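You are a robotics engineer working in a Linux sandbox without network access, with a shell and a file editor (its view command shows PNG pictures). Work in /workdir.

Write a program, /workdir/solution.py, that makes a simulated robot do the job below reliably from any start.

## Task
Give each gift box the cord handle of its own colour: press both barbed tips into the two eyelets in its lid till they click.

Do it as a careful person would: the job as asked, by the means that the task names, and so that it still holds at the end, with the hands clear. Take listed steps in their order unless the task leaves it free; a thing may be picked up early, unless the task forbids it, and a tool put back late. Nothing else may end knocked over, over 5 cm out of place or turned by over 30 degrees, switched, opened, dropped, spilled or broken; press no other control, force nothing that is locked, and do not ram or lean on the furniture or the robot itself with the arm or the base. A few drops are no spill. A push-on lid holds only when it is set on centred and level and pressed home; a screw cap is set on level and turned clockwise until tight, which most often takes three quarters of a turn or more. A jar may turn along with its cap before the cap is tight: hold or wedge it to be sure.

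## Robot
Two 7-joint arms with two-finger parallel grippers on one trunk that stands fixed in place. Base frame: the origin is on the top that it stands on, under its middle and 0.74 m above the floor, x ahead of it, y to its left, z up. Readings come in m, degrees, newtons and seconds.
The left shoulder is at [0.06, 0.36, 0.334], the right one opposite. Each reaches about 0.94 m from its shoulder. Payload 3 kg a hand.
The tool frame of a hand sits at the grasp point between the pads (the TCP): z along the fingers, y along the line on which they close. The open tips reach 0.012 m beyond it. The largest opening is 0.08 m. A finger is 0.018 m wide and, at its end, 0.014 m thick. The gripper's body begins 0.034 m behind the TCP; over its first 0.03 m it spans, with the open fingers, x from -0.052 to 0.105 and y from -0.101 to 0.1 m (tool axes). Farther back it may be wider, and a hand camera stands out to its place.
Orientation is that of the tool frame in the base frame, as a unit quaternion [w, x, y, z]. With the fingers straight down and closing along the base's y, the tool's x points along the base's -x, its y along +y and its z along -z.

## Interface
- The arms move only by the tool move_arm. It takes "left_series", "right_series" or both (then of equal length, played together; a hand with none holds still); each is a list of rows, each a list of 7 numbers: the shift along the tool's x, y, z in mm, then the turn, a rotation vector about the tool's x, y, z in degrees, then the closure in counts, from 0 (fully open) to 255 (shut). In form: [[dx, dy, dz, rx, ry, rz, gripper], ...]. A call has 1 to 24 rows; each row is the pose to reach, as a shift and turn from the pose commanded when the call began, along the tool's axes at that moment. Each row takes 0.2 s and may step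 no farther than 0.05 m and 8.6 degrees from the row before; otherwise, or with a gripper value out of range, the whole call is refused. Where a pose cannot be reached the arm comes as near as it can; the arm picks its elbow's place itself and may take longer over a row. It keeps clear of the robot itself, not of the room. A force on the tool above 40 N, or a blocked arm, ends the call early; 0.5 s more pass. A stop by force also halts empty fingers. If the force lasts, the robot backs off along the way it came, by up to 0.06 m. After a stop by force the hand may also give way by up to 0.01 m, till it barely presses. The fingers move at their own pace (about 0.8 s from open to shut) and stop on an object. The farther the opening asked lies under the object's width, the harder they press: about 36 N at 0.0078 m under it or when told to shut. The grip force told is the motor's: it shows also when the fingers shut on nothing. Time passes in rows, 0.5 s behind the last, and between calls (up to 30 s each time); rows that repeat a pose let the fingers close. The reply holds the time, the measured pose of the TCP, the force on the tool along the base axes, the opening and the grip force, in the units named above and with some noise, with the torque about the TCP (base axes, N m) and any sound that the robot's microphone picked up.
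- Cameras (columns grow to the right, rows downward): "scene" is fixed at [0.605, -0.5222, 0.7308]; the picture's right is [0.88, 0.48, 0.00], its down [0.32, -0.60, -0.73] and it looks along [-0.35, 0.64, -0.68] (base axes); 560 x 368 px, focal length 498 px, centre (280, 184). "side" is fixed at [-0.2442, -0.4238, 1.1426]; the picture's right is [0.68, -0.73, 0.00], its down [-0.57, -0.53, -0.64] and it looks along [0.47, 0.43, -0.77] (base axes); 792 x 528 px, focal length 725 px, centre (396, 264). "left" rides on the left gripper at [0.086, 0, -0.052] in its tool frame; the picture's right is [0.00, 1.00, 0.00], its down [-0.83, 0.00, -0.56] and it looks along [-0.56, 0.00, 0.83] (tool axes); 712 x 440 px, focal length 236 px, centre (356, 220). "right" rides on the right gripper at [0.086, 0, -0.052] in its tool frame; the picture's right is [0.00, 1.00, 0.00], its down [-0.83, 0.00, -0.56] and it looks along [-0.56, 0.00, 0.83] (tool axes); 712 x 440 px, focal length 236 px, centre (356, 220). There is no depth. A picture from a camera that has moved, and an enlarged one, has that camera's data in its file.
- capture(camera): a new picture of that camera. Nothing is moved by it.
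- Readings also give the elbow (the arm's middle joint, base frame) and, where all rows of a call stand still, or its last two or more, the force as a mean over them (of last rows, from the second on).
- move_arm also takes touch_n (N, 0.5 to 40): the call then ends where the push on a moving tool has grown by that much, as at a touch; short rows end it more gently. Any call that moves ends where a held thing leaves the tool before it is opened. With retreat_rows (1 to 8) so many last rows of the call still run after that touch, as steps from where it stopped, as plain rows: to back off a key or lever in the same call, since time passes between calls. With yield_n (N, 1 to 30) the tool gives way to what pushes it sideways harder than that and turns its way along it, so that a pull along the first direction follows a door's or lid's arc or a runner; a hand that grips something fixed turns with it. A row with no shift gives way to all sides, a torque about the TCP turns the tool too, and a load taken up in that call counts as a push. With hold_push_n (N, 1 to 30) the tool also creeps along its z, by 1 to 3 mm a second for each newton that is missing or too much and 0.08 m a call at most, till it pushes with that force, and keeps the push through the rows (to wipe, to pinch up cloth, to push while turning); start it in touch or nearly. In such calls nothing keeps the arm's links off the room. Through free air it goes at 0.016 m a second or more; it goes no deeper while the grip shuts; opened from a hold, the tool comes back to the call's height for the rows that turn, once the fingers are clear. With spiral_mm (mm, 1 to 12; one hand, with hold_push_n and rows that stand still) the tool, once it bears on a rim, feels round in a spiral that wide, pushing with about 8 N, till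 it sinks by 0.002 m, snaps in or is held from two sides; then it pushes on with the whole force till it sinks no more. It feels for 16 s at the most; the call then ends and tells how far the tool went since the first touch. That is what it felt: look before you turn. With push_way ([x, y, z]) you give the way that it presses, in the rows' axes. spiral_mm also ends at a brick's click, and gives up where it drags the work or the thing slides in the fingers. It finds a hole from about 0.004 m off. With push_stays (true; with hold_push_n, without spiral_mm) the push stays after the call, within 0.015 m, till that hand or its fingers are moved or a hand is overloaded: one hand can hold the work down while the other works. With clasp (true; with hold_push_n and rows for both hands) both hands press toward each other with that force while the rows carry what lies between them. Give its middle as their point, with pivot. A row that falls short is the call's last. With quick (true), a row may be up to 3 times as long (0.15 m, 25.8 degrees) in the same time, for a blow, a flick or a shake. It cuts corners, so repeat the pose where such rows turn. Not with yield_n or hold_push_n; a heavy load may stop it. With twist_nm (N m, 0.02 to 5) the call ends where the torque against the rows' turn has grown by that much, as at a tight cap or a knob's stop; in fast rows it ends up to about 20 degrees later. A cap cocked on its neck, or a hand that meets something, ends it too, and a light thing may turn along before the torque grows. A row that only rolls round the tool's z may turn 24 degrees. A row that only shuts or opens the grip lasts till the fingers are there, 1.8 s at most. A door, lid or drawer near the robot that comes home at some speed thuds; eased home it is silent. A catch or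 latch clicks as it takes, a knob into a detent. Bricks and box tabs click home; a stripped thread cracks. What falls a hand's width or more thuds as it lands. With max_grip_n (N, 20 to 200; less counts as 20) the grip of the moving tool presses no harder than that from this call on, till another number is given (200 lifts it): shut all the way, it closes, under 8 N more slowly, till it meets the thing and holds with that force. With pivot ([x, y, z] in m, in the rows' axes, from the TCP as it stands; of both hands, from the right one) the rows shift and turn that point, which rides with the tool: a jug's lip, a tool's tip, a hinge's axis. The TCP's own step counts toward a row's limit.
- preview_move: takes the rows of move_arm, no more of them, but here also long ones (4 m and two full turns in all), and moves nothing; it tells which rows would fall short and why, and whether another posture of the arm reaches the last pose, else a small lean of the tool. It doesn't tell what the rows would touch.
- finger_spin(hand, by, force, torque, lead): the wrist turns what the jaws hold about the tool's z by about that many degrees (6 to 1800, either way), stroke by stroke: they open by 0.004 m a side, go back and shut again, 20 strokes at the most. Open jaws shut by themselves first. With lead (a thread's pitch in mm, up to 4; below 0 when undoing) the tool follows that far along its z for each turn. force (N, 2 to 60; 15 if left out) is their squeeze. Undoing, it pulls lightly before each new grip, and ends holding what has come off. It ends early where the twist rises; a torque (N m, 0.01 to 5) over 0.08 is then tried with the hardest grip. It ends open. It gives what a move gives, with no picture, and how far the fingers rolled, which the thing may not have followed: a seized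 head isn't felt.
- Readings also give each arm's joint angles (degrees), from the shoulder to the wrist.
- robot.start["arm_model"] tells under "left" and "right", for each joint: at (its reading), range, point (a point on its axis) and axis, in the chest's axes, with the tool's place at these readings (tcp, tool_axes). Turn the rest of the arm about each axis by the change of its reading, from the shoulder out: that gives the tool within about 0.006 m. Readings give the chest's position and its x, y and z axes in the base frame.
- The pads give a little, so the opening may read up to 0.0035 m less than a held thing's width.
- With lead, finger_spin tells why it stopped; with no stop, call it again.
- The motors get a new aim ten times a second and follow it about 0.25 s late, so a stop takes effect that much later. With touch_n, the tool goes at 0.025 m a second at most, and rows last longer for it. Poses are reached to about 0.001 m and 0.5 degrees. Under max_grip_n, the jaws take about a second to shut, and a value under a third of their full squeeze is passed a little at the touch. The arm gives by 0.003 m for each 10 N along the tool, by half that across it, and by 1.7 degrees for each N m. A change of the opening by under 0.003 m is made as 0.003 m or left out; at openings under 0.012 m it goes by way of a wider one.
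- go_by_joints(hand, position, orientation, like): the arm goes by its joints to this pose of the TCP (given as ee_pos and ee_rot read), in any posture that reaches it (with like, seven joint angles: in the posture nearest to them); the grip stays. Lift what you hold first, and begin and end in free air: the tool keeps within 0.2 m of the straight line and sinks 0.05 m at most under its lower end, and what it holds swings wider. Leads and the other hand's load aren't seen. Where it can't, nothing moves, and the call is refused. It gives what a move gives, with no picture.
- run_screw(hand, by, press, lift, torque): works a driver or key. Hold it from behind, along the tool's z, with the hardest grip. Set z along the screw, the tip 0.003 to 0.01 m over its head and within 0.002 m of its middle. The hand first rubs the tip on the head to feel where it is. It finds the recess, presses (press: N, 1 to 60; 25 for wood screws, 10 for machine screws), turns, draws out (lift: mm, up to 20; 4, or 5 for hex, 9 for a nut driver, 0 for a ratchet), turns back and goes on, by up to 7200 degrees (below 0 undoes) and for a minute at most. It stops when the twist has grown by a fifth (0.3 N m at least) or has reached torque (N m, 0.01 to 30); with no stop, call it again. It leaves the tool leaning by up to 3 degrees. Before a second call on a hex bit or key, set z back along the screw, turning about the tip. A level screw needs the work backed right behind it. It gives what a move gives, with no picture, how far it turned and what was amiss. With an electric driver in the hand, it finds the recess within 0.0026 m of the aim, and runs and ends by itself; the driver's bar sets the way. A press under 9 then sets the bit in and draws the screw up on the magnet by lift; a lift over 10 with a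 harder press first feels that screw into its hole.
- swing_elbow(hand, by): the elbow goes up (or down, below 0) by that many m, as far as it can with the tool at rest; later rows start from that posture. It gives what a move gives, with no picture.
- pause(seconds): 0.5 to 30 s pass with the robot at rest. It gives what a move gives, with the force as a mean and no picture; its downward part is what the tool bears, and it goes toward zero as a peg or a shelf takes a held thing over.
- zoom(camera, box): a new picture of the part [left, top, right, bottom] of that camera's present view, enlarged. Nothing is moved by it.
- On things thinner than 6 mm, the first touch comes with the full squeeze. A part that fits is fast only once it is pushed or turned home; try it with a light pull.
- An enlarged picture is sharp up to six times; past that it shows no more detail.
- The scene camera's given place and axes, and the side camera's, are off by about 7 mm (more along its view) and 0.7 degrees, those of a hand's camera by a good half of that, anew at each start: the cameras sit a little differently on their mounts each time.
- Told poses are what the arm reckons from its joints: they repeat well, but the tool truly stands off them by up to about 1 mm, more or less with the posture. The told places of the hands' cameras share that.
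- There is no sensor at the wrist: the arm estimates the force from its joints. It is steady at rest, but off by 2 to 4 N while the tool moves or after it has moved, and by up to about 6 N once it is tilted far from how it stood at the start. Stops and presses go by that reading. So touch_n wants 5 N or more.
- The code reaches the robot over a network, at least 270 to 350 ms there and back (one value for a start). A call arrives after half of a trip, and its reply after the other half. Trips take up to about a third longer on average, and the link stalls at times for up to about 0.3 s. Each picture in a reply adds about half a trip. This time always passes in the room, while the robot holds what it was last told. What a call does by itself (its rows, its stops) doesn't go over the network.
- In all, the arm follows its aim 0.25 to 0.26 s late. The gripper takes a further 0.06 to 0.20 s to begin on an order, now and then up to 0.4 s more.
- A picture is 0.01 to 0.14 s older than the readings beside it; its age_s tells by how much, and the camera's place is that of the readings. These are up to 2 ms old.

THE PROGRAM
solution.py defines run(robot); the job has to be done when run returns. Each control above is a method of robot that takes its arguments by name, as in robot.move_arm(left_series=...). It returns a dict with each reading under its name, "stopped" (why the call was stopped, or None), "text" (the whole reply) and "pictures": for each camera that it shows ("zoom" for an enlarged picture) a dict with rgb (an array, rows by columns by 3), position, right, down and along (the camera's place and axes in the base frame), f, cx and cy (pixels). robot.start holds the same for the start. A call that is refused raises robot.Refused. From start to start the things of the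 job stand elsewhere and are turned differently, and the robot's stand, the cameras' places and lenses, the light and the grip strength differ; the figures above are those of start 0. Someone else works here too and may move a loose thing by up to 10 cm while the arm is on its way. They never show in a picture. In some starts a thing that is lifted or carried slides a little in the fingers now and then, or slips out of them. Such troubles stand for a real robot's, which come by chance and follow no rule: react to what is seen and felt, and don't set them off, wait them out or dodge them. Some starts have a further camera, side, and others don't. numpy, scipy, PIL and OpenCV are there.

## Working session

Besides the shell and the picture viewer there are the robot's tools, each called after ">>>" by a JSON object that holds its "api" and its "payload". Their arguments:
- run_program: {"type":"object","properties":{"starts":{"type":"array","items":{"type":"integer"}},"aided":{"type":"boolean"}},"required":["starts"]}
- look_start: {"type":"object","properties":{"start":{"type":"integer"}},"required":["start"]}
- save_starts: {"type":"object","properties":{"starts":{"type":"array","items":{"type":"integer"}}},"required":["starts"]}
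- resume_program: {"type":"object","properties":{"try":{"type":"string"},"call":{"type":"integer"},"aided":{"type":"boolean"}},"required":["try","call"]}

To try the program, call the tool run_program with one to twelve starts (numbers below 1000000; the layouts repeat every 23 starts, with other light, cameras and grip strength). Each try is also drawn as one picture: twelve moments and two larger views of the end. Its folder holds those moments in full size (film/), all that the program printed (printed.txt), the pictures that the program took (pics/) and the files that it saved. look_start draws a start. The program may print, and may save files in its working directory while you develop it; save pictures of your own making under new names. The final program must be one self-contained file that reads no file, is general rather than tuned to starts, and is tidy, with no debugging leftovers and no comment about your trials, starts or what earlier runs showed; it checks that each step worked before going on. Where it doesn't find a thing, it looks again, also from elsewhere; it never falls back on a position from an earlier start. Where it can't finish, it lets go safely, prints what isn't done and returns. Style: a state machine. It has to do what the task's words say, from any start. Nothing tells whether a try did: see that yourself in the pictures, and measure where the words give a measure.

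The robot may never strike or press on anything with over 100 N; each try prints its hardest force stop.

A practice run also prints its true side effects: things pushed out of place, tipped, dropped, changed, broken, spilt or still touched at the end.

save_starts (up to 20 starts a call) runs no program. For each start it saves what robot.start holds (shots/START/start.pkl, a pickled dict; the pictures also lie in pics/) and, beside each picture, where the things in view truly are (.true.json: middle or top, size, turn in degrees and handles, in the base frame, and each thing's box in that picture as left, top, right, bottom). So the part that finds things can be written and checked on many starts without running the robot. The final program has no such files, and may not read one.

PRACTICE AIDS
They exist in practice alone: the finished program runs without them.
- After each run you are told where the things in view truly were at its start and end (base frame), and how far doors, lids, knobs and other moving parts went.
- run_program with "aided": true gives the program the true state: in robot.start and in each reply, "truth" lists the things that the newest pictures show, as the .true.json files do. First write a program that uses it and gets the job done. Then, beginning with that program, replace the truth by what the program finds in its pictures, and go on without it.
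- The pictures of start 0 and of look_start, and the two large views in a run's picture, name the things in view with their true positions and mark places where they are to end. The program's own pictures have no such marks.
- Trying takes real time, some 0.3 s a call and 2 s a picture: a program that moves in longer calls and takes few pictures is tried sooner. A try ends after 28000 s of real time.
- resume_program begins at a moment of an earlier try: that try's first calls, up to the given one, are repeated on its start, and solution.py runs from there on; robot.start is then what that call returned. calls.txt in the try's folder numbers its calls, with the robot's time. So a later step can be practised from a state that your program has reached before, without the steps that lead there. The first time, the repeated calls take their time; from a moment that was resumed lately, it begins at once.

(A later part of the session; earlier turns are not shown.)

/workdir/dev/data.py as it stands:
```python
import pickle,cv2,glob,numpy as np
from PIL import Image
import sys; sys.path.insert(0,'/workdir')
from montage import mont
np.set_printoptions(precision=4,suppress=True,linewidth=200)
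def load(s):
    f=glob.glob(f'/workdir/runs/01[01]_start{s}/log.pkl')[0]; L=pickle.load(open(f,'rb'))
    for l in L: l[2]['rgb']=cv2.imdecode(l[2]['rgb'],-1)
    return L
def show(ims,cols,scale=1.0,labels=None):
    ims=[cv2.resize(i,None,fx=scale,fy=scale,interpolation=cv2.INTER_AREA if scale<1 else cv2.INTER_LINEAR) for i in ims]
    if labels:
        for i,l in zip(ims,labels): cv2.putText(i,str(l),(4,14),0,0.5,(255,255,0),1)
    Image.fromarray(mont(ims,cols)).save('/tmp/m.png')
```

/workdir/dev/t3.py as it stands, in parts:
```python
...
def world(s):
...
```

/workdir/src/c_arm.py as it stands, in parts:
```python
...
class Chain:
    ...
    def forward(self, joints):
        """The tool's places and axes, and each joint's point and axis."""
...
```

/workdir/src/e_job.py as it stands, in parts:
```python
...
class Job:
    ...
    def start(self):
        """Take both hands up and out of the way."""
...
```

```bash
cd /workdir && cut -c1-220 runs/012_start0/log.txt; echo; sed -n '1,400p' runs/012_start4/log.txt | cut -c1-230 | head -150
```

```text
start @0.0 #0
    #1 1.5 move_arm r n4 [ 60.    0.  -90.8   0.    0.    0.  165.8] -> [ 0.6096 -0.1178  0.4496] F [ 0.2  1.3 -0.8] w 0.0279 q [20.  7.  4. 92. -0. 80. 24.]
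    #2 3.5 move_arm l n6 [  60.3    0.  -165.3   -0.     0.     0.   165.8] -> [0.4283 0.4574 0.4496] F [ 0.4 -0.6 -0.7] w 0.0275 q [-14. -33.  -1. 133.  -0.  79. -14.]
    #3 5.7 go_by_joints l like [  0. -40.   0. 100.   0. 120.   0.] -> [0.2988 0.3603 0.6857] F [ 0.5 -0.7 -0.2] w 0.0275 q [  0. -40.   0. 100.  -0. 120.  -0.]
  cpu 0.1
find_boxes @5.7 #3
  boxes 
  cpu 0.8
finish @5.7 #3
  cpu 0.1

start @0.0 #0
    #1 1.5 move_arm r n4 [ 59.8   0.2 -87.3   0.1  -0.   -0.  165.8] -> [ 0.4051 -0.2723  0.4504] F [1.9 1.  0. ] w 0.0282 q [  6. -37.   6. 136.   4.  81.  10.]
    #2 3.6 move_arm l n6 [  60.     0.  -165.6    0.     0.     0.   165.8] -> [0.4812 0.1403 0.4499] F [-0.4 -1.1 -0.5] w 0.0279 q [ 19. -16.   8. 118.   2.  77.  26.]
    #3 5.6 go_by_joints l like [  0. -40.   0. 100.   0. 120.   0.] -> [0.2991 0.3604 0.6859] F [ 1.1  0.  -0.8] w 0.0279 q [  0. -40.  -0. 100.  -0. 120.  -0.]
    #4 7.7 go_by_joints r like [  0. -40.   0. 100.   0. 120.   0.] -> [ 0.2993 -0.3597  0.6851] F [ 1.5 -0.2 -0.8] w 0.0282 q [  0. -40.  -0. 100.   0. 120.   0.]
  cpu 0.1
find_boxes @7.7 #4
    #5 10.1 go_by_joints r like [ 41.  -7.   2. 112.  14.  90.  42.] -> [0.3632 0.0006 0.4214] F [ 1.5 -0.6  0.4] w 0.0282 q [ 39.  -7.   5. 112.  14.  90.  42.]
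    #6 10.1 zoom r
  boxes -85 [0.4228 0.1003] 84.4 [0 0] m0; -26 [ 0.4315 -0.0735] 87.7 [0 0] m0; 135 [ 0.4308 -0.2314] 103.4 [0 0] m0
  cpu 0.2
calibrate @10.1 #6
    #7 11.8 go_by_joints r like [ 41.  -7.   2. 112.  14.  90.  42.] -> [0.3633 0.0001 0.4218] F [ 1.4 -0.5  0.4] w 0.0282 q [ 39.  -7.   5. 112.  14.  90.  42.]
    #8 11.8 zoom r
    #9 15.1 go_by_joints r like [ 43.  -4.  -1. 156. -31.  20.  71.] -> [ 0.3732 -0.0686  0.1633] F [ 0.9 -0.1  1.8] w 0.0282 q [ 40.  -4.   2. 156. -31.  20.  70.]
    #10 15.1 capture r
    #11 18.7 go_by_joints r like [ 41.  -2.  -2. 132.  -5.  64. -13.] -> [ 0.4173 -0.0839  0.2424] F [2.6 0.2 0.7] w 0.0282 q [ 41.  -2.  -2. 132.  -4.  64. -13.]
    #12 18.7 capture r
    #13 21.2 go_by_joints r like [ 32.  14.   0. 123.  14.  65.  24.] -> [ 0.4525 -0.0682  0.1744] F [ 1.6 -1.9  0.7] w 0.0282 q [ 32.  14.  -0. 123.  14.  65.  24.]
    #14 21.2 capture r
    #15 24.1 go_by_joints r like [ 41.  -6.  -4. 140.  20.  47.  78.] -> [ 0.4169 -0.0528  0.2434] F [ 1.1 -0.2  1.7] w 0.0282 q [ 36.  -6.   1. 140.  21.  47.  78.]
    #16 24.1 capture r
    #17 27.8 go_by_joints r like [  0. -40.   0. 100.   0. 120.   0.] -> [ 0.299  -0.3601  0.6854] F [ 2.4  0.2 -0.2] w 0.0282 q [ -0. -40.   0. 100.   0. 120.   0.]
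    #18 30.3 go_by_joints l like [ 41.  -7.   2. 112.  14.  90.  42.] -> [ 0.3625 -0.0002  0.422 ] F [ 1.1  1.2 -0.9] w 0.0279 q [ 42.  -7.   1. 112.  14.  90.  42.]
    #19 30.3 zoom l
    #20 33.4 go_by_joints l like [ 51.  10.   4. 136. -28.  28.  79.] -> [ 0.3729 -0.0685  0.1633] F [0.4 0.4 0.3] w 0.0279 q [ 47.  10.   7. 136. -29.  28.  80.]
    #21 33.4 capture l
    #22 36.1 go_by_joints l like [ 50.   9.  -2. 123.  21.  47.  89.] -> [ 0.4174 -0.084   0.2437] F [0.5 0.2 0.6] w 0.0279 q [ 48.   8.  -0. 123.  20.  47.  90.]
    #23 36.1 capture l
    #24 39.0 go_by_joints l like [ 36.  27.   7. 104.  15.  69.  35.] -> [ 0.4524 -0.0685  0.1744] F [0.9 0.6 0.3] w 0.0279 q [ 36.  27.   7. 104.  14.  69.  36.]
    #25 39.0 capture l
    #26 41.6 go_by_joints l like [ 50.  14.  -1. 112.  -1.  69.  -5.] -> [ 0.4174 -0.052   0.2436] F [0.4 0.1 0. ] w 0.0279 q [ 48.  13.   2. 112.  -2.  69.  -5.]
    #27 41.6 capture l
  mounts [-1.6407  0.1536  4.2837  2.5568 -6.3115 -7.76  ] [ 3.3479 -1.4838 -4.2942  3.6992 -6.4579 -3.8576]
  cpu 1.6
survey @41.6 #27
    #28 44.6 go_by_joints l like [ 41.  -7.   2. 112.  14.  90.  42.] -> [0.363  0.0006 0.4215] F [ 2.1  0.6 -1.2] w 0.0279 q [ 44.  -8.  -0. 113.  14.  89.  42.]
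    #29 44.6 zoom l
  boxes -85 [0.4224 0.094 ] 84.8 [0 0] m0; -26 [ 0.4322 -0.0777] 88.1 [0 0] m0; 135 [ 0.4327 -0.2348] 103.8 [0 0] m0
  tips -85 [ 0.359 -0.104] 9 s1.23 c0; -85 [ 0.35  -0.045] 7 s1.23 c0; -26 [ 0.291 -0.154] 18 s1.14 c0; -26 [ 0.309 -0.211] 18 s1.11 c0; 135 [ 0.254 -0.017] -6 s1.06 c0; 135 [0.26  0.042] -6 s1.05 c0
  cpu 0.7
choose @44.6 #29
  plan left hue 135 cost 2.4 first [  0.241   0.044   0.34  174.279 -35.   ] last [  0.241   0.044   0.016 174.279 -35.   ] about 
  cpu 4.9
approach @44.6 #29
    #30 54.7 go_by_joints l like [ 72. -41.  -0. 161. -41.  53. -90.] -> [0.2483 0.0436 0.3437] F [-1.4 -1.   0.6] w 0.0279 q [ 70. -40.   1. 159. -39.  54. -86.] STOPPED stopped (left hand): the arm was blocked (forearm on someth
    #31 57.8 go_by_joints l like [  0. -40.   0. 100.   0. 120.   0.] -> [0.2993 0.3605 0.6857] F [ 0.1 -0.1 -0.4] w 0.0279 q [  0. -40.  -0. 100.  -0. 120.   0.]
    #32 60.8 go_by_joints l like [ 72. -41.  -0. 161. -41.  53. -90.] -> [0.2849 0.0645 0.3732] F [-1.8 -0.3  0.5] w 0.0279 q [ 64. -40.   1. 155. -37.  59. -83.] STOPPED stopped (left hand): the arm was blocked; the commanded pos
    #33 61.9 go_by_joints l like [ 68. -43.   1. 157. -39.  57. -87.] -> [0.2843 0.0647 0.3728] F [-1.  -0.1  1. ] w 0.0279 q [ 64. -41.   1. 155. -37.  59. -83.] STOPPED stopped (left hand): the arm was blocked (forearm on someth
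  cpu 0.1
choose @61.9 #33
  plan left hue 135 cost 2.6 first [  0.235  -0.015   0.34  174.117 -35.   ] last [  0.235  -0.015   0.016 174.117 -35.   ] about 
  cpu 5.1
approach @61.9 #33
    #34 68.4 go_by_joints l like [ 72. -29.   3. 152. -41.  52. -86.] -> [ 0.235  -0.015   0.3405] F [-1.4  0.1  0.6] w 0.0279 q [ 70. -30.   6. 152. -40.  51. -87.]
    #35 68.4 preview_move l every row is in reach
    #36 71.0 move_arm l n7 [-123.3    0.8  175.5   -0.3   -0.1    0.1  165.8] -> [ 0.2348 -0.016   0.1254] F [-2.1  0.2 -0.3] w 0.0279 q [ 58.   2.  11. 154. -79.  32. -44.]
    #37 71.0 capture l
    #38 71.0 zoom l
    #39 73.5 move_arm l n3 [-42.6  -0.9  61.    0.6   0.   -0.4 165.8] -> [ 0.2342 -0.0155  0.0506] F [-2.  -0.7  1.9] w 0.0279 q [ 62.  17.   7. 148. -94.  33. -28.]
    #40 73.5 zoom l
    #41 76.3 move_arm l n2 [-19.7   0.2  28.5  -1.   -0.1   1.  165.8] -> [ 0.2346 -0.0155  0.0166] F [ 0.3 -1.1  0.4] w 0.0279 q [  62.   23.    7.  145. -101.   33.  -21.]
  cpu 0.2
grasp @76.3 #41
    #42 78.2 move_arm l n3 [  0.   0.   0.   0.   0.   0. 255.] -> [ 0.2346 -0.0152  0.0165] F [ 0.  -0.7  0.4] w 0.0116 q [  62.   23.    7.  145. -101.   33.  -21.]
    #43 79.2 move_arm l n1 [ 19.1   0.  -27.5   0.    0.    0.  255. ] -> [ 0.2345 -0.015   0.0505] F [-0.8 -0.1 -0.9] w 0.0116 q [ 62.  17.   7. 148. -95.  32. -28.]
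    #44 79.2 zoom l
    hold [19.5076  0.     26.0071] 34.8 -> None
  cpu 0.0
carry @79.2 #44
    #45 82.4 move_arm l n9 [ 165.     1.2 -237.9    0.2    0.     0.1  255. ] -> [ 0.2337 -0.0152  0.3402] F [-1.6 -0.3 -0.7] w 0.0116 q [ 70. -30.   5. 152. -40.  50. -88.]
    #46 82.4 zoom l
    hold [19.5076  0.     26.0071] 34.8 -> None
    #47 89.2 go_by_joints l like [100.  32. -28.  82.  -6.  68.  87.] -> [ 0.2624 -0.3169  0.3203] F [-1.9  0.8  0.2] w 0.0116 q [ 98.  31. -27.  82.  -7.  68.  88.]
    #48 89.2 preview_move l left hand would fall short: row 1, 2, 3, 4, 5, 6 (row 1: the arm would meet the other arm; short by 0.009 m and 1.0 degrees; another posture of the arm reaches 
  plan left hue 135 cost 2.8 first [ 0.262 -0.317  0.32  10.    20.159] last [ 0.383 -0.28   0.139 10.    55.159] about 0
  cpu 1.0
carry @89.2 #48
    #49 90.6 move_arm l n1 [ -6.7  -0.  -18.5  -0.1  -0.    0.  255. ] -> [ 0.2624 -0.3165  0.3396] F [-1.  -0.1 -0.5] w 0.0116 q [ 98.  31. -27.  80.  -7.  71.  87.]
    #50 90.6 zoom l
    hold [19.5076  0.     26.0071] 34.8 -> None
    #51 93.5 go_by_joints l like [102.  40. -36.  70.   3.  80. 102.] -> [ 0.2634 -0.3198  0.32  ] F [-1.2 -0.1  0.6] w 0.0116 q [101.  39. -34.  70.   1.  80. 102.]
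    #52 93.5 preview_move l left hand would fall short: row 1, 2, 3, 4, 5, 6 (row 1: the arm would meet the other arm; short by 0.037 m and 3.0 degrees; another posture of the arm reaches 
  plan left hue 135 cost 2.1 first [ 0.263 -0.32   0.32  30.    20.159] last [ 0.39  -0.299  0.139 30.    55.159] about 0
  cpu 1.1
carry @93.5 #52
    #53 94.9 move_arm l n1 [ -6.8   0.  -18.8   0.   -0.   -0.  255. ] -> [ 0.2634 -0.3199  0.3403] F [-0.6  0.8  0.1] w 0.0116 q [100.  39. -34.  67.   1.  83. 102.]
    #54 94.9 zoom l
    hold [19.5076  0.     26.0071] 34.8 -> None
    #55 go_by_joints REFUSED it found no way there; nothing moved
    #56 99.7 go_by_joints l like [ 35.  17.  25.  65. -38.  82.  91.] -> [ 0.5389 -0.1354  0.6085] F [-1.6 -0.5  0.1] w 0.0116 q [ 35.  18.  24.  65. -37.  82.  91.]
    #57 102.3 go_by_joints l like [ 19.  56.  84.  93. -76.  80.  81.] -> [ 0.2629 -0.3098  0.3203] F [ 0.6  0.3 -0.6] w 0.0116 q [ 19.  52.  81.  93. -72.  77.  80.]
    #58 102.3 preview_move l every row is in reach
  plan left hue 135 cost 3.0 first [  0.263  -0.31    0.32  -30.     20.159] last [  0.39   -0.24    0.139 -30.     55.159] about 0
  cpu 1.1
locate_eyelet @102.3 #58
    #59 102.3 zoom l
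    hold [19.5076  0.     26.0071] 34.8 -> None
    #60 102.3 capture l
    #61 102.3 zoom l
    #62 107.9 move_arm l n14 [-47.8 125.5 231.   -0.3 -35.1  -0.  255. ] -> [ 0.4341 -0.263   0.1191] F [-1.8 -0.6  1.3] w 0.0116 q [  16.   56.   53.  104. -129.   54.  115.]
  boxes -85 [0.4224 0.094 ] 84.8 [0 0] m0; -26 [ 0.4322 -0.0777] 88.1 [0 0] m0; 135 [ 0.4333 -0.2345] 103.8 [0 0] m1
  cpu 0.1
aim @107.9 #62
    #63 107.9 zoom l
    hold [19.5076  0.     26.0071] 34.8 -> None
    #64 107.9 zoom l
  boxes -85 [0.4224 0.094 ] 84.8 [0 0] m0; -26 [ 0.4322 -0.0777] 88.1 [0 0] m0; 135 [ 0.4335 -0.2341] 103.8 [0 0] m1
  cpu 0.0
press @107.9 #64
    #65 110.2 move_arm l n2 [ 19.6  -1.4  13.3   0.4   0.1  -0.  255. ] -> [ 0.4337 -0.2646  0.0955] F [-0.9  0.   0.6] w 0.0116 q [  18.   58.   51.  103. -131.   53.  116.]
    #66 111.4 move_arm l n2 [  5.8  -0.    4.    0.    0.    0.  255. ] -> [ 0.4328 -0.2649  0.0893] F [-2.  -0.8  2.1] w 0.0116 q [  18.   59.   51.  103. -132.   53.  117.]
    #67 112.7 move_arm l n2 [  2.5  -0.    1.7   0.    0.    0.  255. ] -> [ 0.4327 -0.265   0.0879] F [-1.9  0.   5.4] w 0.0116 q [  18.   59.   51.  103. -132.   54.  117.]
    #68 113.9 move_arm l n2 [  2.5  -0.    1.7   0.    0.    0.  255. ] -> [ 0.4326 -0.2649  0.085 ] F [-1.5  0.1  6.8] w 0.0116 q [  19.   59.   51.  102. -132.   54.  117.]
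    #69 115.2 move_arm l n2 [  2.5  -0.    1.7   0.    0.    0.  255. ] -> [ 0.433  -0.2647  0.0839] F [-2.3 -0.3 11.1] w 0.0116 q [  18.   59.   51.  102. -133.   53.  118.]
    #70 116.4 move_arm l n2 [  2.5   0.    1.7   0.    0.    0.  255. ] -> [ 0.433  -0.2649  0.0829] F [-1.7  3.  16.2] w 0.0116 q [  19.   60.   51.  102. -133.   54.  118.]
    #71 117.7 move_arm l n2 [  2.5   0.    1.7   0.    0.    0.  255. ] -> [ 0.4326 -0.2649  0.0786] F [-2.1  2.4 13.3] w 0.0116 q [  19.   60.   50.  102. -133.   54.  118.] <heard: snap>
    #72 118.9 move_arm l n2 [ -3.4  -0.   -2.3   0.    0.    0.  255. ] -> [ 0.4327 -0.265   0.0787] F [-1.5 -0.4  5. ] w 0.0116 q [  18.   60.   51.  102. -133.   54.  117.]
  cpu 0.0
let_go @118.9 #72
    #73 120.8 move_arm l n3 [  0.    0.    0.    0.    0.    0.  165.8] -> [ 0.4327 -0.2646  0.0778] F [-0.7 -0.2  1.8] w 0.0286 q [  18.   60.   51.  102. -134.   54.  118.]
    #74 122.8 move_arm l n6 [-20.5  -0.2 -74.3  -0.1  -0.    0.2 165.8] -> [ 0.3905 -0.2398  0.1366] F [-1.7 -0.6 -0.1] w 0.0286 q [  14.   50.   56.  114. -127.   56.  119.]
    #75 124.0 move_arm l n2 [-52.2   0.1 -36.    0.1  -0.   -0.1 165.8] -> [ 0.3902 -0.2401  0.2008] F [-1.4 -1.   0.7] w 0.0286 q [   9.   43.   62.  116. -120.   54.  114.]
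  cpu 0.0
survey @124.0 #75
    #76 128.3 go_by_joints l like [ 41.  -7.   2. 112.  14.  90.  42.] -> [ 0.3633 -0.      0.422 ] F [ 0.8  1.2 -0.8] w 0.0286 q [ 42.  -7.   2. 112.  14.  90.  42.]
    #77 128.3 zoom l
  boxes -85 [0.4224 0.094 ] 84.8 [0 0] m0; -26 [ 0.4323 -0.0777] 88.2 [0 0] m0; 135 [ 0.4328 -0.2348] 103.8 [1 0] m1
  tips -85 [ 0.359 -0.104] 8 s1.24 c0; -85 [ 0.35  -0.044] 10 s1.23 c0; -26 [ 0.291 -0.154] 19 s1.14 c0; -26 [ 0.309 -0.211] 19 s1.12 c0; 135 [ 0.285 -0.339] -139 s1.12 c0
  cpu 0.7
choose @128.3 #77
  plan left hue 135 cost 1.3 first [  0.299  -0.326   0.14   40.712 -42.   ] last [  0.299  -0.326   0.016  40.712 -42.   ] about 
  cpu 0.9
approach @128.3 #77
    #78 132.7 go_by_joints l like [67. 43. -4. 89. 58. 53. 66.] -> [ 0.2994 -0.3262  0.139 ] F [1.4 1.3 0.9] w 0.0286 q [66. 42. -3. 89. 58. 52. 66.]
    #79 132.7 preview_move l every row is in reach
    #80 134.1 move_arm l n1 [ -8.6  -0.2   9.8  -0.    0.1  -0.1 165.8] -> [ 0.2992 -0.3272  0.1276] F [3.  2.9 1.4] w 0.0286 q [66. 44. -2. 89. 58. 52. 66.]
    #81 134.1 capture l
    #82 134.1 zoom l
    #83 136.6 move_arm l n3 [-53.7  -0.8  54.7  -0.8  -0.2   1.2 165.8] -> [ 0.3023 -0.3258  0.0498] F [ 1.9  1.4 -0.3] w 0.0286 q [64. 53. -0. 84. 59. 49. 60.]
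    #84 136.6 zoom l
    #85 139.4 move_arm l n2 [-22.3   0.7  25.5  -0.6   0.1   0.5 165.8] -> [ 0.3014 -0.3251  0.0168] F [2.  0.7 0.5] w 0.0286 q [63. 57.  1. 81. 59. 49. 59.]
  cpu 0.2
grasp @139.4 #85
    #86 141.2 move_arm l n3 [  0.   0.   0.   0.   0.   0. 255.] -> [ 0.3013 -0.325   0.0169] F [2.  0.7 0.8] w 0.0109 q [63. 57.  1. 82. 59. 49. 59.]
    #87 142.4 move_arm l n1 [ 22.1   0.  -24.6   0.    0.    0.  255. ] -> [ 0.3011 -0.3249  0.0497] F [ 2.3  1.1 -0.3] w 0.0109 q [63. 53.  1. 84. 58. 50. 60.]
    #88 142.4 zoom l
    hold [16.0891 -0.     28.7024] 41.9 -> None
  cpu 0.0
carry @142.4 #88
```

View /workdir/runs/012_start4/film.png

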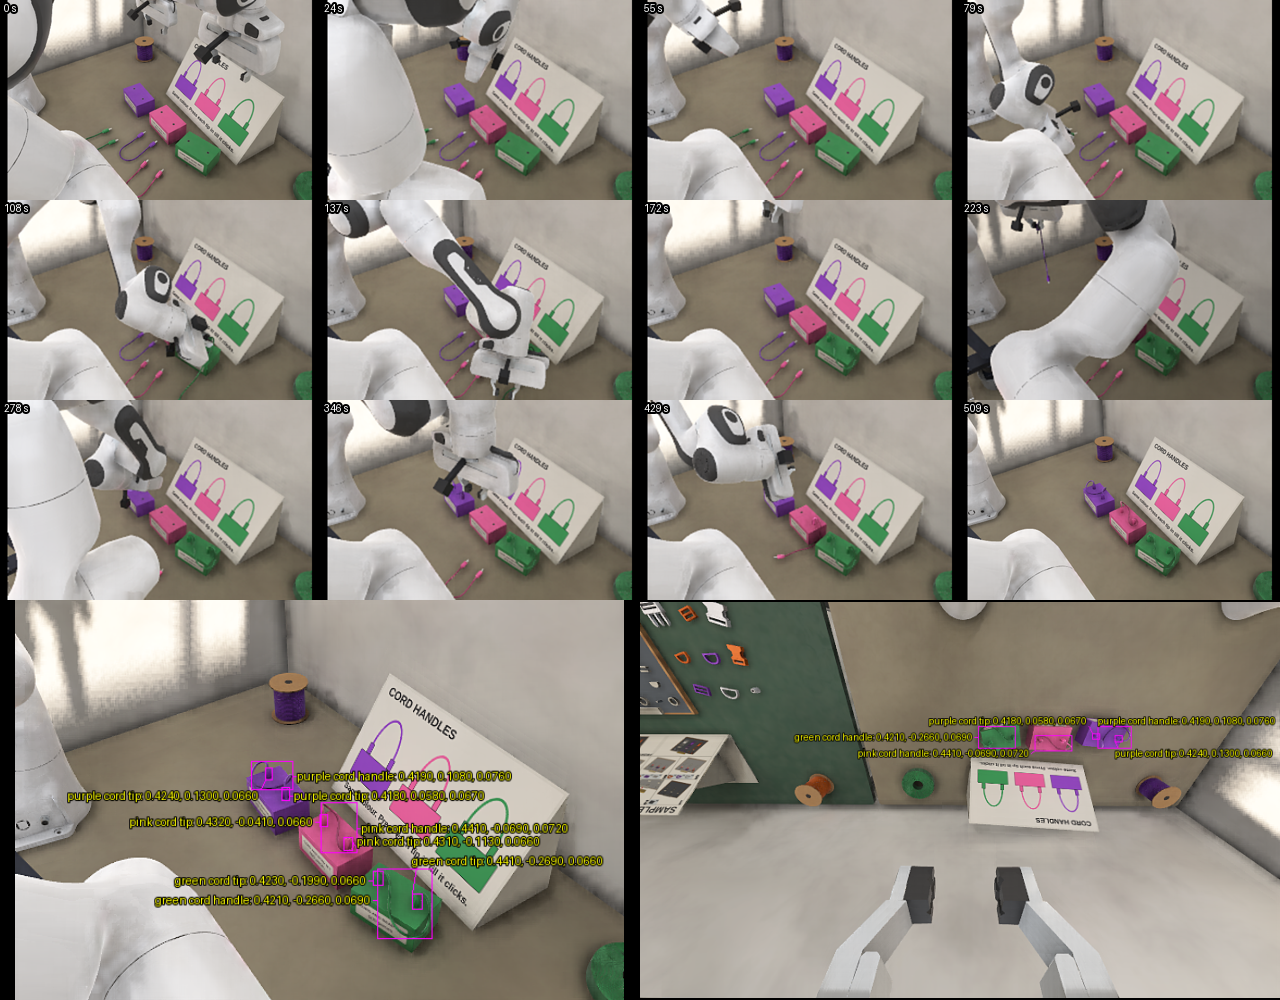

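```bash
cd /workdir && grep -E "STOPPED|REFUSED|fall short" runs/012_start4/log.txt | sed 's/F \[.*w 0/ w 0/' | cut -c1-420; sed -n '/^survey @2[89]/,$p' runs/012_start4/log.txt | grep -vE "cpu|hold" | cut -c1-200 | head -70
cat > dev/t8.py <<'EOF'
from t3 import *
W,arms=world(4); a=arms[1]
for q in ([70,-40,1,159,-39,54,-86],[64,-40,1,155,-37,59,-83],[70,-30,6,152,-40,51,-87],[0,-40,0,100,0,120,0]):
    print(a.chain.forward(np.array([q],float))[2][0].round(3).tolist())
for s in range(12):
    st=pickle.load(open(f'/workdir/shots/{s}/start.pkl','rb'))
    import json
    T=[t for f in glob.glob(f'/workdir/shots/{s}/pics/*.true.json') for t in (lambda j: j if isinstance(j,list) else j.get('things',[]))(json.load(open(f)))]
    print(s,st['left_elbow'],st['right_elbow'],{t['name']:np.round(t['centre'],2).tolist() for t in T if 'spool' in t['name'] or 'roll' in t['name'] or 'chart' in t['name']})
EOF
python dev/t8.py
```

```text
    #30 54.7 go_by_joints l like [ 72. -41.  -0. 161. -41.  53. -90.] -> [0.2483 0.0436 0.3437]  w 0.0279 q [ 70. -40.   1. 159. -39.  54. -86.] STOPPED stopped (left hand): the arm was blocked (forearm on something outside); the commanded pose is now the measured one
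    #32 60.8 go_by_joints l like [ 72. -41.  -0. 161. -41.  53. -90.] -> [0.2849 0.0645 0.3732]  w 0.0279 q [ 64. -40.   1. 155. -37.  59. -83.] STOPPED stopped (left hand): the arm was blocked; the commanded pose is now the measured one
    #33 61.9 go_by_joints l like [ 68. -43.   1. 157. -39.  57. -87.] -> [0.2843 0.0647 0.3728]  w 0.0279 q [ 64. -41.   1. 155. -37.  59. -83.] STOPPED stopped (left hand): the arm was blocked (forearm on something outside); the commanded pose is now the measured one
    #48 89.2 preview_move l left hand would fall short: row 1, 2, 3, 4, 5, 6 (row 1: the arm would meet the other arm; short by 0.009 m and 1.0 degrees; another posture of the arm reaches 
    #52 93.5 preview_move l left hand would fall short: row 1, 2, 3, 4, 5, 6 (row 1: the arm would meet the other arm; short by 0.037 m and 3.0 degrees; another posture of the arm reaches 
    #55 go_by_joints REFUSED it found no way there; nothing moved
    #194 313.1 preview_move l left hand would fall short: row 1, 2, 3 (row 1: the arm would meet the other arm; short by 0.12 m and 0.0 degrees; no clear posture reaches the last pose from h
    #196 316.5 preview_move l left hand would fall short: row 1, 2, 3 (row 1: the arm would meet the other arm; short by 0.104 m and 0.0 degrees; another posture of the arm reaches the last 
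    #198 320.6 preview_move l left hand would fall short: row 1, 2, 3 (row 1: the arm would meet the other arm; short by 0.12 m and 0.0 degrees; no clear posture reaches the last pose from h
    #200 324.0 preview_move l left hand would fall short: row 1, 2, 3 (row 1: the arm would meet the other arm; short by 0.103 m and 0.0 degrees; another posture of the arm reaches the last 
    #202 328.1 preview_move l left hand would fall short: row 1, 2, 3 (row 1: the arm would meet the other arm; short by 0.122 m and 0.0 degrees; no clear posture reaches the last pose from 
    #204 331.5 preview_move l left hand would fall short: row 1, 2, 3 (row 1: the arm would meet the other arm; short by 0.103 m and 0.0 degrees; another posture of the arm reaches the last 
    #206 335.6 preview_move l left hand would fall short: row 1, 2, 3 (row 1: the arm would meet the other arm; short by 0.12 m and 0.0 degrees; no clear posture reaches the last pose from h
    #208 338.9 preview_move l left hand would fall short: row 1, 2, 3 (row 1: the arm would meet the other arm; short by 0.104 m and 0.0 degrees; another posture of the arm reaches the last 
    #244 go_by_joints REFUSED it found no way there; nothing moved
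    #246 go_by_joints REFUSED it found no way there; nothing moved
    #304 go_by_joints REFUSED it found no way there; nothing moved
    #306 go_by_joints REFUSED it found no way there; nothing moved
survey @297.5 #189
    #190 303.9 go_by_joints r like [ 75.  -8. -29. 112.  10.  89.  45.] -> [ 0.3629 -0.0005  0.422 ] F [ 0.4 -0.5 -2.3] w 0.0279 q [ 76.  -9. -30. 112.  10.  89.  45.]
    #191 303.9 zoom r
  boxes -85 [0.4198 0.0937] 84.9 [1 1] m1; -26 [ 0.4305 -0.0771] 88.2 [0 0] m0; 135 [ 0.4312 -0.2325] 103.5 [1 1] m1
  tips -26 [ 0.289 -0.153] 18 s1.12 c0; -26 [ 0.307 -0.211] 17 s1.10 c0
choose @303.9 #191
  plan left hue -26 cost 2.9 first [  0.289  -0.216   0.34  197.319 -42.   ] last [  0.289  -0.216   0.016 197.319 -42.   ] about 
approach @303.9 #191
    #192 309.9 go_by_joints r like [  0. -40.   0. 100.   0. 120.   0.] -> [ 0.299  -0.3601  0.6857] F [ 1.4 -1.   2.1] w 0.0279 q [  0. -40.   0. 100.   0. 120.   0.]
    #193 313.1 go_by_joints l like [ 74.  15.   7. 102. -45.  76. -66.] -> [ 0.2886 -0.2167  0.3397] F [-1.1  0.1  0.5] w 0.0279 q [ 72.  15.   9. 102. -46.  76. -65.]
    #194 313.1 preview_move l left hand would fall short: row 1, 2, 3 (row 1: the arm would meet the other arm; short by 0.12 m and 0.0 degrees; no clear posture reaches the last pose from h
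choose @313.1 #194
  plan left hue -26 cost 2.7 first [  0.271  -0.159   0.34  198.474 -42.   ] last [  0.271  -0.159   0.016 198.474 -42.   ] about 
approach @313.1 #194
    #195 316.5 go_by_joints l like [ 72.   6.   8. 114. -44.  74. -63.] -> [ 0.271  -0.1585  0.3401] F [-2.9 -1.  -0.1] w 0.0279 q [ 71.   5.  10. 115. -44.  74. -63.]
    #196 316.5 preview_move l left hand would fall short: row 1, 2, 3 (row 1: the arm would meet the other arm; short by 0.104 m and 0.0 degrees; another posture of the arm reaches the last 
choose @316.5 #196
  plan left hue -26 cost 3.7 first [  0.289  -0.216   0.34  197.319 -42.   ] last [  0.289  -0.216   0.016 197.319 -42.   ] about 
approach @316.5 #196
    #197 320.6 go_by_joints l like [102.  16. -25. 102. -37.  71. -70.] -> [ 0.2888 -0.2164  0.3397] F [-3.1  0.4  0.1] w 0.0279 q [ 98.  16. -21. 102. -38.  72. -70.]
    #198 320.6 preview_move l left hand would fall short: row 1, 2, 3 (row 1: the arm would meet the other arm; short by 0.12 m and 0.0 degrees; no clear posture reaches the last pose from h
choose @320.6 #198
  plan left hue -26 cost 3.7 first [  0.271  -0.159   0.34  198.474 -42.   ] last [  0.271  -0.159   0.016 198.474 -42.   ] about 
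approach @320.6 #198
    #199 324.0 go_by_joints l like [107.   6. -28. 115. -41.  72. -65.] -> [ 0.2704 -0.1589  0.3398] F [-1.4 -1.  -0.1] w 0.0279 q [100.   6. -20. 115. -42.  72. -64.]
    #200 324.0 preview_move l left hand would fall short: row 1, 2, 3 (row 1: the arm would meet the other arm; short by 0.103 m and 0.0 degrees; another posture of the arm reaches the last 
choose @324.0 #200
  plan left hue -26 cost 6.7 first [  0.289  -0.216   0.34  197.319 -42.   ] last [  0.289  -0.216   0.016 197.319 -42.   ] about 
approach @324.0 #200
    #201 328.1 go_by_joints l like [ 74.  15.   7. 102. -45.  76. -66.] -> [ 0.2889 -0.216   0.3398] F [-2.  -0.2  0.5] w 0.0279 q [ 72.  15.   8. 102. -45.  76. -66.]
    #202 328.1 preview_move l left hand would fall short: row 1, 2, 3 (row 1: the arm would meet the other arm; short by 0.122 m and 0.0 degrees; no clear posture reaches the last pose from 
choose @328.1 #202
  plan left hue -26 cost 6.7 first [  0.271  -0.159   0.34  198.474 -42.   ] last [  0.271  -0.159   0.016 198.474 -42.   ] about 
approach @328.1 #202
    #203 331.5 go_by_joints l like [ 72.   6.   8. 114. -44.  74. -63.] -> [ 0.2709 -0.1591  0.3393] F [-2.6 -0.1 -0.1] w 0.0279 q [ 72.   6.   9. 114. -44.  74. -63.]
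    #204 331.5 preview_move l left hand would fall short: row 1, 2, 3 (row 1: the arm would meet the other arm; short by 0.103 m and 0.0 degrees; another posture of the arm reaches the last 
choose @331.5 #204
  plan left hue -26 cost 7.7 first [  0.289  -0.216   0.34  197.319 -42.   ] last [  0.289  -0.216   0.016 197.319 -42.   ] about 
approach @331.5 #204
    #205 335.6 go_by_joints l like [102.  16. -25. 102. -37.  71. -70.] -> [ 0.2886 -0.2162  0.3396] F [-1.3 -0.5  0.2] w 0.0279 q [ 99.  16. -22. 102. -38.  72. -70.]
    #206 335.6 preview_move l left hand would fall short: row 1, 2, 3 (row 1: the arm would meet the other arm; short by 0.12 m and 0.0 degrees; no clear posture reaches the last pose from h
choose @335.6 #206
  plan left hue -26 cost 7.7 first [  0.271  -0.159   0.34  198.474 -42.   ] last [  0.271  -0.159   0.016 198.474 -42.   ] about 
approach @335.6 #206
    #207 338.9 go_by_joints l like [107.   6. -28. 115. -41.  72. -65.] -> [ 0.2707 -0.1584  0.3399] F [-3.  -0.1  0.3] w 0.0279 q [100.   6. -20. 115. -42.  72. -64.]
    #208 338.9 preview_move l left hand would fall short: row 1, 2, 3 (row 1: the arm would meet the other arm; short by 0.104 m and 0.0 degrees; another posture of the arm reaches the last 
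choose @338.9 #208
  plan left hue -26 cost 9.5 first [ 0.289 -0.216  0.34  17.319  0.   ] last [ 0.289 -0.216  0.013 17.319  0.   ] about 
approach @338.9 #208
    #209 345.6 go_by_joints l like [ 75.  12.  -7. 101.   2.  66.  85.] -> [ 0.2891 -0.2167  0.3403] F [-0.1  1.5 -1.1] w 0.0279 q [ 77.  12.  -9. 101.   2.  67.  84.]
    #210 345.6 preview_move l every row is in reach
    #211 348.1 move_arm l n7 [  0.3   0.  217.3   0.1   0.   -0.1 165.8] -> [ 0.2884 -0.2166  0.1224] F [ 0.3 -0.1  0.3] w 0.0279 q [ 72.  29.  -4. 112.   3.  40.  84.]
    #212 348.1 capture l
    #213 348.1 zoom l
    #214 350.8 move_arm l n3 [ -5.   -1.3  74.4   0.1   0.   -0.6 165.8] -> [ 0.2941 -0.2164  0.0484] F [ 0.1 -0.5  1. ] w 0.0279 q [ 71.  38.  -3. 110.   4.  33.  83.]
    #215 350.8 zoom l
    #216 353.6 move_arm l n2 [ -1.8   0.4  35.4   0.    0.    0.4 165.8] -> [ 0.2956 -0.2158  0.013 ] F [0.6 1.5 1.1] w 0.0279 q [ 71.  42.  -3. 108.   4.  30.  83.]
grasp @353.6 #216
    #217 355.4 move_arm l n3 [  0.   0.   0.   0.   0.   0. 255.] -> [ 0.2956 -0.2158  0.013 ] F [0.6 1.6 1. ] w 0.0116 q [ 71.  42.  -3. 108.   4.  30.  83.]
    #218 356.7 move_arm l n2 [  0.   0. -37.   0.   0.  -0. 255.] -> [ 0.2951 -0.2149  0.0498] F [-0.3 -0.2 -0.2] w 0.0116 q [ 71.  37.  -3. 110.   4.  32.  83.]
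    #219 356.7 zoom l
carry @356.7 #219
    #220 359.9 move_arm l n9 [   0.2   -1.1 -290.2   -0.2    0.    -0.   255. ] -> [ 0.2951 -0.2148  0.3399] F [ 1.4  0.  -0.1] w 0.0116 q [ 70.  12.  -3. 101.   1.  66.  85.]
    #221 359.9 zoom l
  plan left hue -26 cost 9.5 first [ 0.289 -0.216  0.34  17.319  0.   ] last [ 0.289 -0.216  0.013 17.319  0.   ] about Tip(box=Box(hue=np.float64(-26.5), middle=array([ 0.4305, -0.0771,  0.0605]), an
lay_down @359.9 #221
    #222 364.7 go_by_joints l like [ 60.   3.   0. 153.  -0.  24.  60.] -> [0.2711 0.0002 0.1199] F [-0.3 -1.2  1.2] w 0.0116 q [ 63.   3.  -3. 153.   1.  24.  59.]
    #223 364.7 preview_move l every row is in reach
    #224 366.5 move_arm l n3 [ -0.   -0.3  70.9   0.1  -0.2   0.3 255. ] -> [0.2714 0.     0.0482] F [ 0.1 -0.1  0.4] w 0.0116 q [ 62.  16.  -2. 152.   2.  12.  58.]
    #225 368.8 move_arm l n1 [  0.7   0.1  34.2  -0.2   0.2  -0.3 255. ] -> [0.2702 0.0003 0.0145] F [ 0.2  0.3 -0.8] w 0.0116 q [ 61.  23.  -1. 150.   2.   7.  58.]
[[0.06, 0.36, 0.334], [0.06, 0.36, 0.334], [-0.01, 0.551, 0.576], [0.011, 0.491, 0.629], [0.136, 0.137, 0.515], [0.136, 0.137, 0.515], [0.192, 0.046, 0.427]]
[[0.06, 0.36, 0.334], [0.06, 0.36, 0.334], [-0.029, 0.543, 0.576], [-0.003, 0.485, 0.629], [0.161, 0.139, 0.542], [0.161, 0.139, 0.542], [0.231, 0.059, 0.453]]
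[[0.06, 0.36, 0.334], [0.06, 0.36, 0.334], [0.006, 0.509, 0.608], [0.022, 0.439, 0.649], [0.123, 0.084, 0.514], [0.123, 0.084, 0.514], [0.171, -0.01, 0.425]]
[[0.06, 0.36, 0.334], [0.06, 0.36, 0.334], [-0.143, 0.36, 0.576], [-0.08, 0.36, 0.629], [0.211, 0.36, 0.893], [0.211, 0.36, 0.893], [0.299, 0.36, 0.786]]
0 [0.0582, 0.3579, 0.661] [0.2269, -0.2981, 0.6078] {'purple cord spool': [0.64, 0.53, 0.04], 'handle chart': [0.61, 0.13, 0.11], 'green webbing roll': [0.62, -0.38, 0.01]}
1 [0.181, 0.3118, 0.634] [0.051, -0.3539, 0.6599] {'handle chart': [0.62, -0.13, 0.11], 'purple cord spool': [0.64, 0.38, 0.04], 'green webbing roll': [0.62, -0.53, 0.01]}
2 [0.0513, 0.3511, 0.6599] [0.1349, -0.3248, 0.6499] {'handle chart': [0.62, 0.03, 0.11], 'purple cord spool': [0.64, 0.48, 0.04]}
3 [0.0511, 0.358, 0.66] [0.166, -0.3251, 0.6408] {'purple cord spool': [0.64, 0.48, 0.04], 'handle chart': [0.61, -0.01, 0.11], 'green webbing roll': [0.62, -0.43, 0.01]}
4 [0.1349, 0.3259, 0.6498] [0.001, -0.3552, 0.6551] {'handle chart': [0.62, -0.12, 0.11], 'purple cord spool': [0.64, 0.38, 0.04]}
5 [0.1222, 0.3408, 0.654] [0.1551, -0.3299, 0.6451] {'handle chart': [0.53, 0.02, 0.11], 'purple cord spool': [0.54, 0.43, 0.04], 'green webbing roll': [0.52, -0.48, 0.01]}
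6 [0.216, 0.2928, 0.613] [0.0739, -0.3601, 0.6601] {'handle chart': [0.62, 0.01, 0.11], 'green webbing roll': [0.62, -0.53, 0.01], 'purple cord spool': [0.64, 0.38, 0.04]}
7 [0.1661, 0.3521, 0.6429] [0.15, -0.3391, 0.6469] {'purple cord spool': [0.64, 0.48, 0.04], 'handle chart': [0.62, 0.04, 0.11], 'green webbing roll': [0.62, -0.43, 0.01]}
8 [0.0231, 0.35, 0.658] [0.173, -0.276, 0.6291] {'handle chart': [0.52, 0.12, 0.11], 'purple cord spool': [0.54, 0.53, 0.04]}
9 [0.1992, 0.332, 0.6281] [0.0811, -0.3449, 0.6599] {'handle chart': [0.62, 0.03, 0.11], 'purple cord spool': [0.64, 0.43, 0.04], 'green webbing roll': [0.62, -0.48, 0.01]}
10 [0.1579, 0.3331, 0.6441] [0.1159, -0.3582, 0.6559] {'green webbing roll': [0.62, -0.48, 0.01], 'handle chart': [0.61, -0.02, 0.11], 'purple cord spool': [0.64, 0.43, 0.04]}
11 [0.0378, 0.355, 0.6601] [0.1909, -0.3129, 0.629] {'handle chart': [0.62, 0.05, 0.11], 'purple cord spool': [0.64, 0.48, 0.04], 'green webbing roll': [0.62, -0.43, 0.01]}
```

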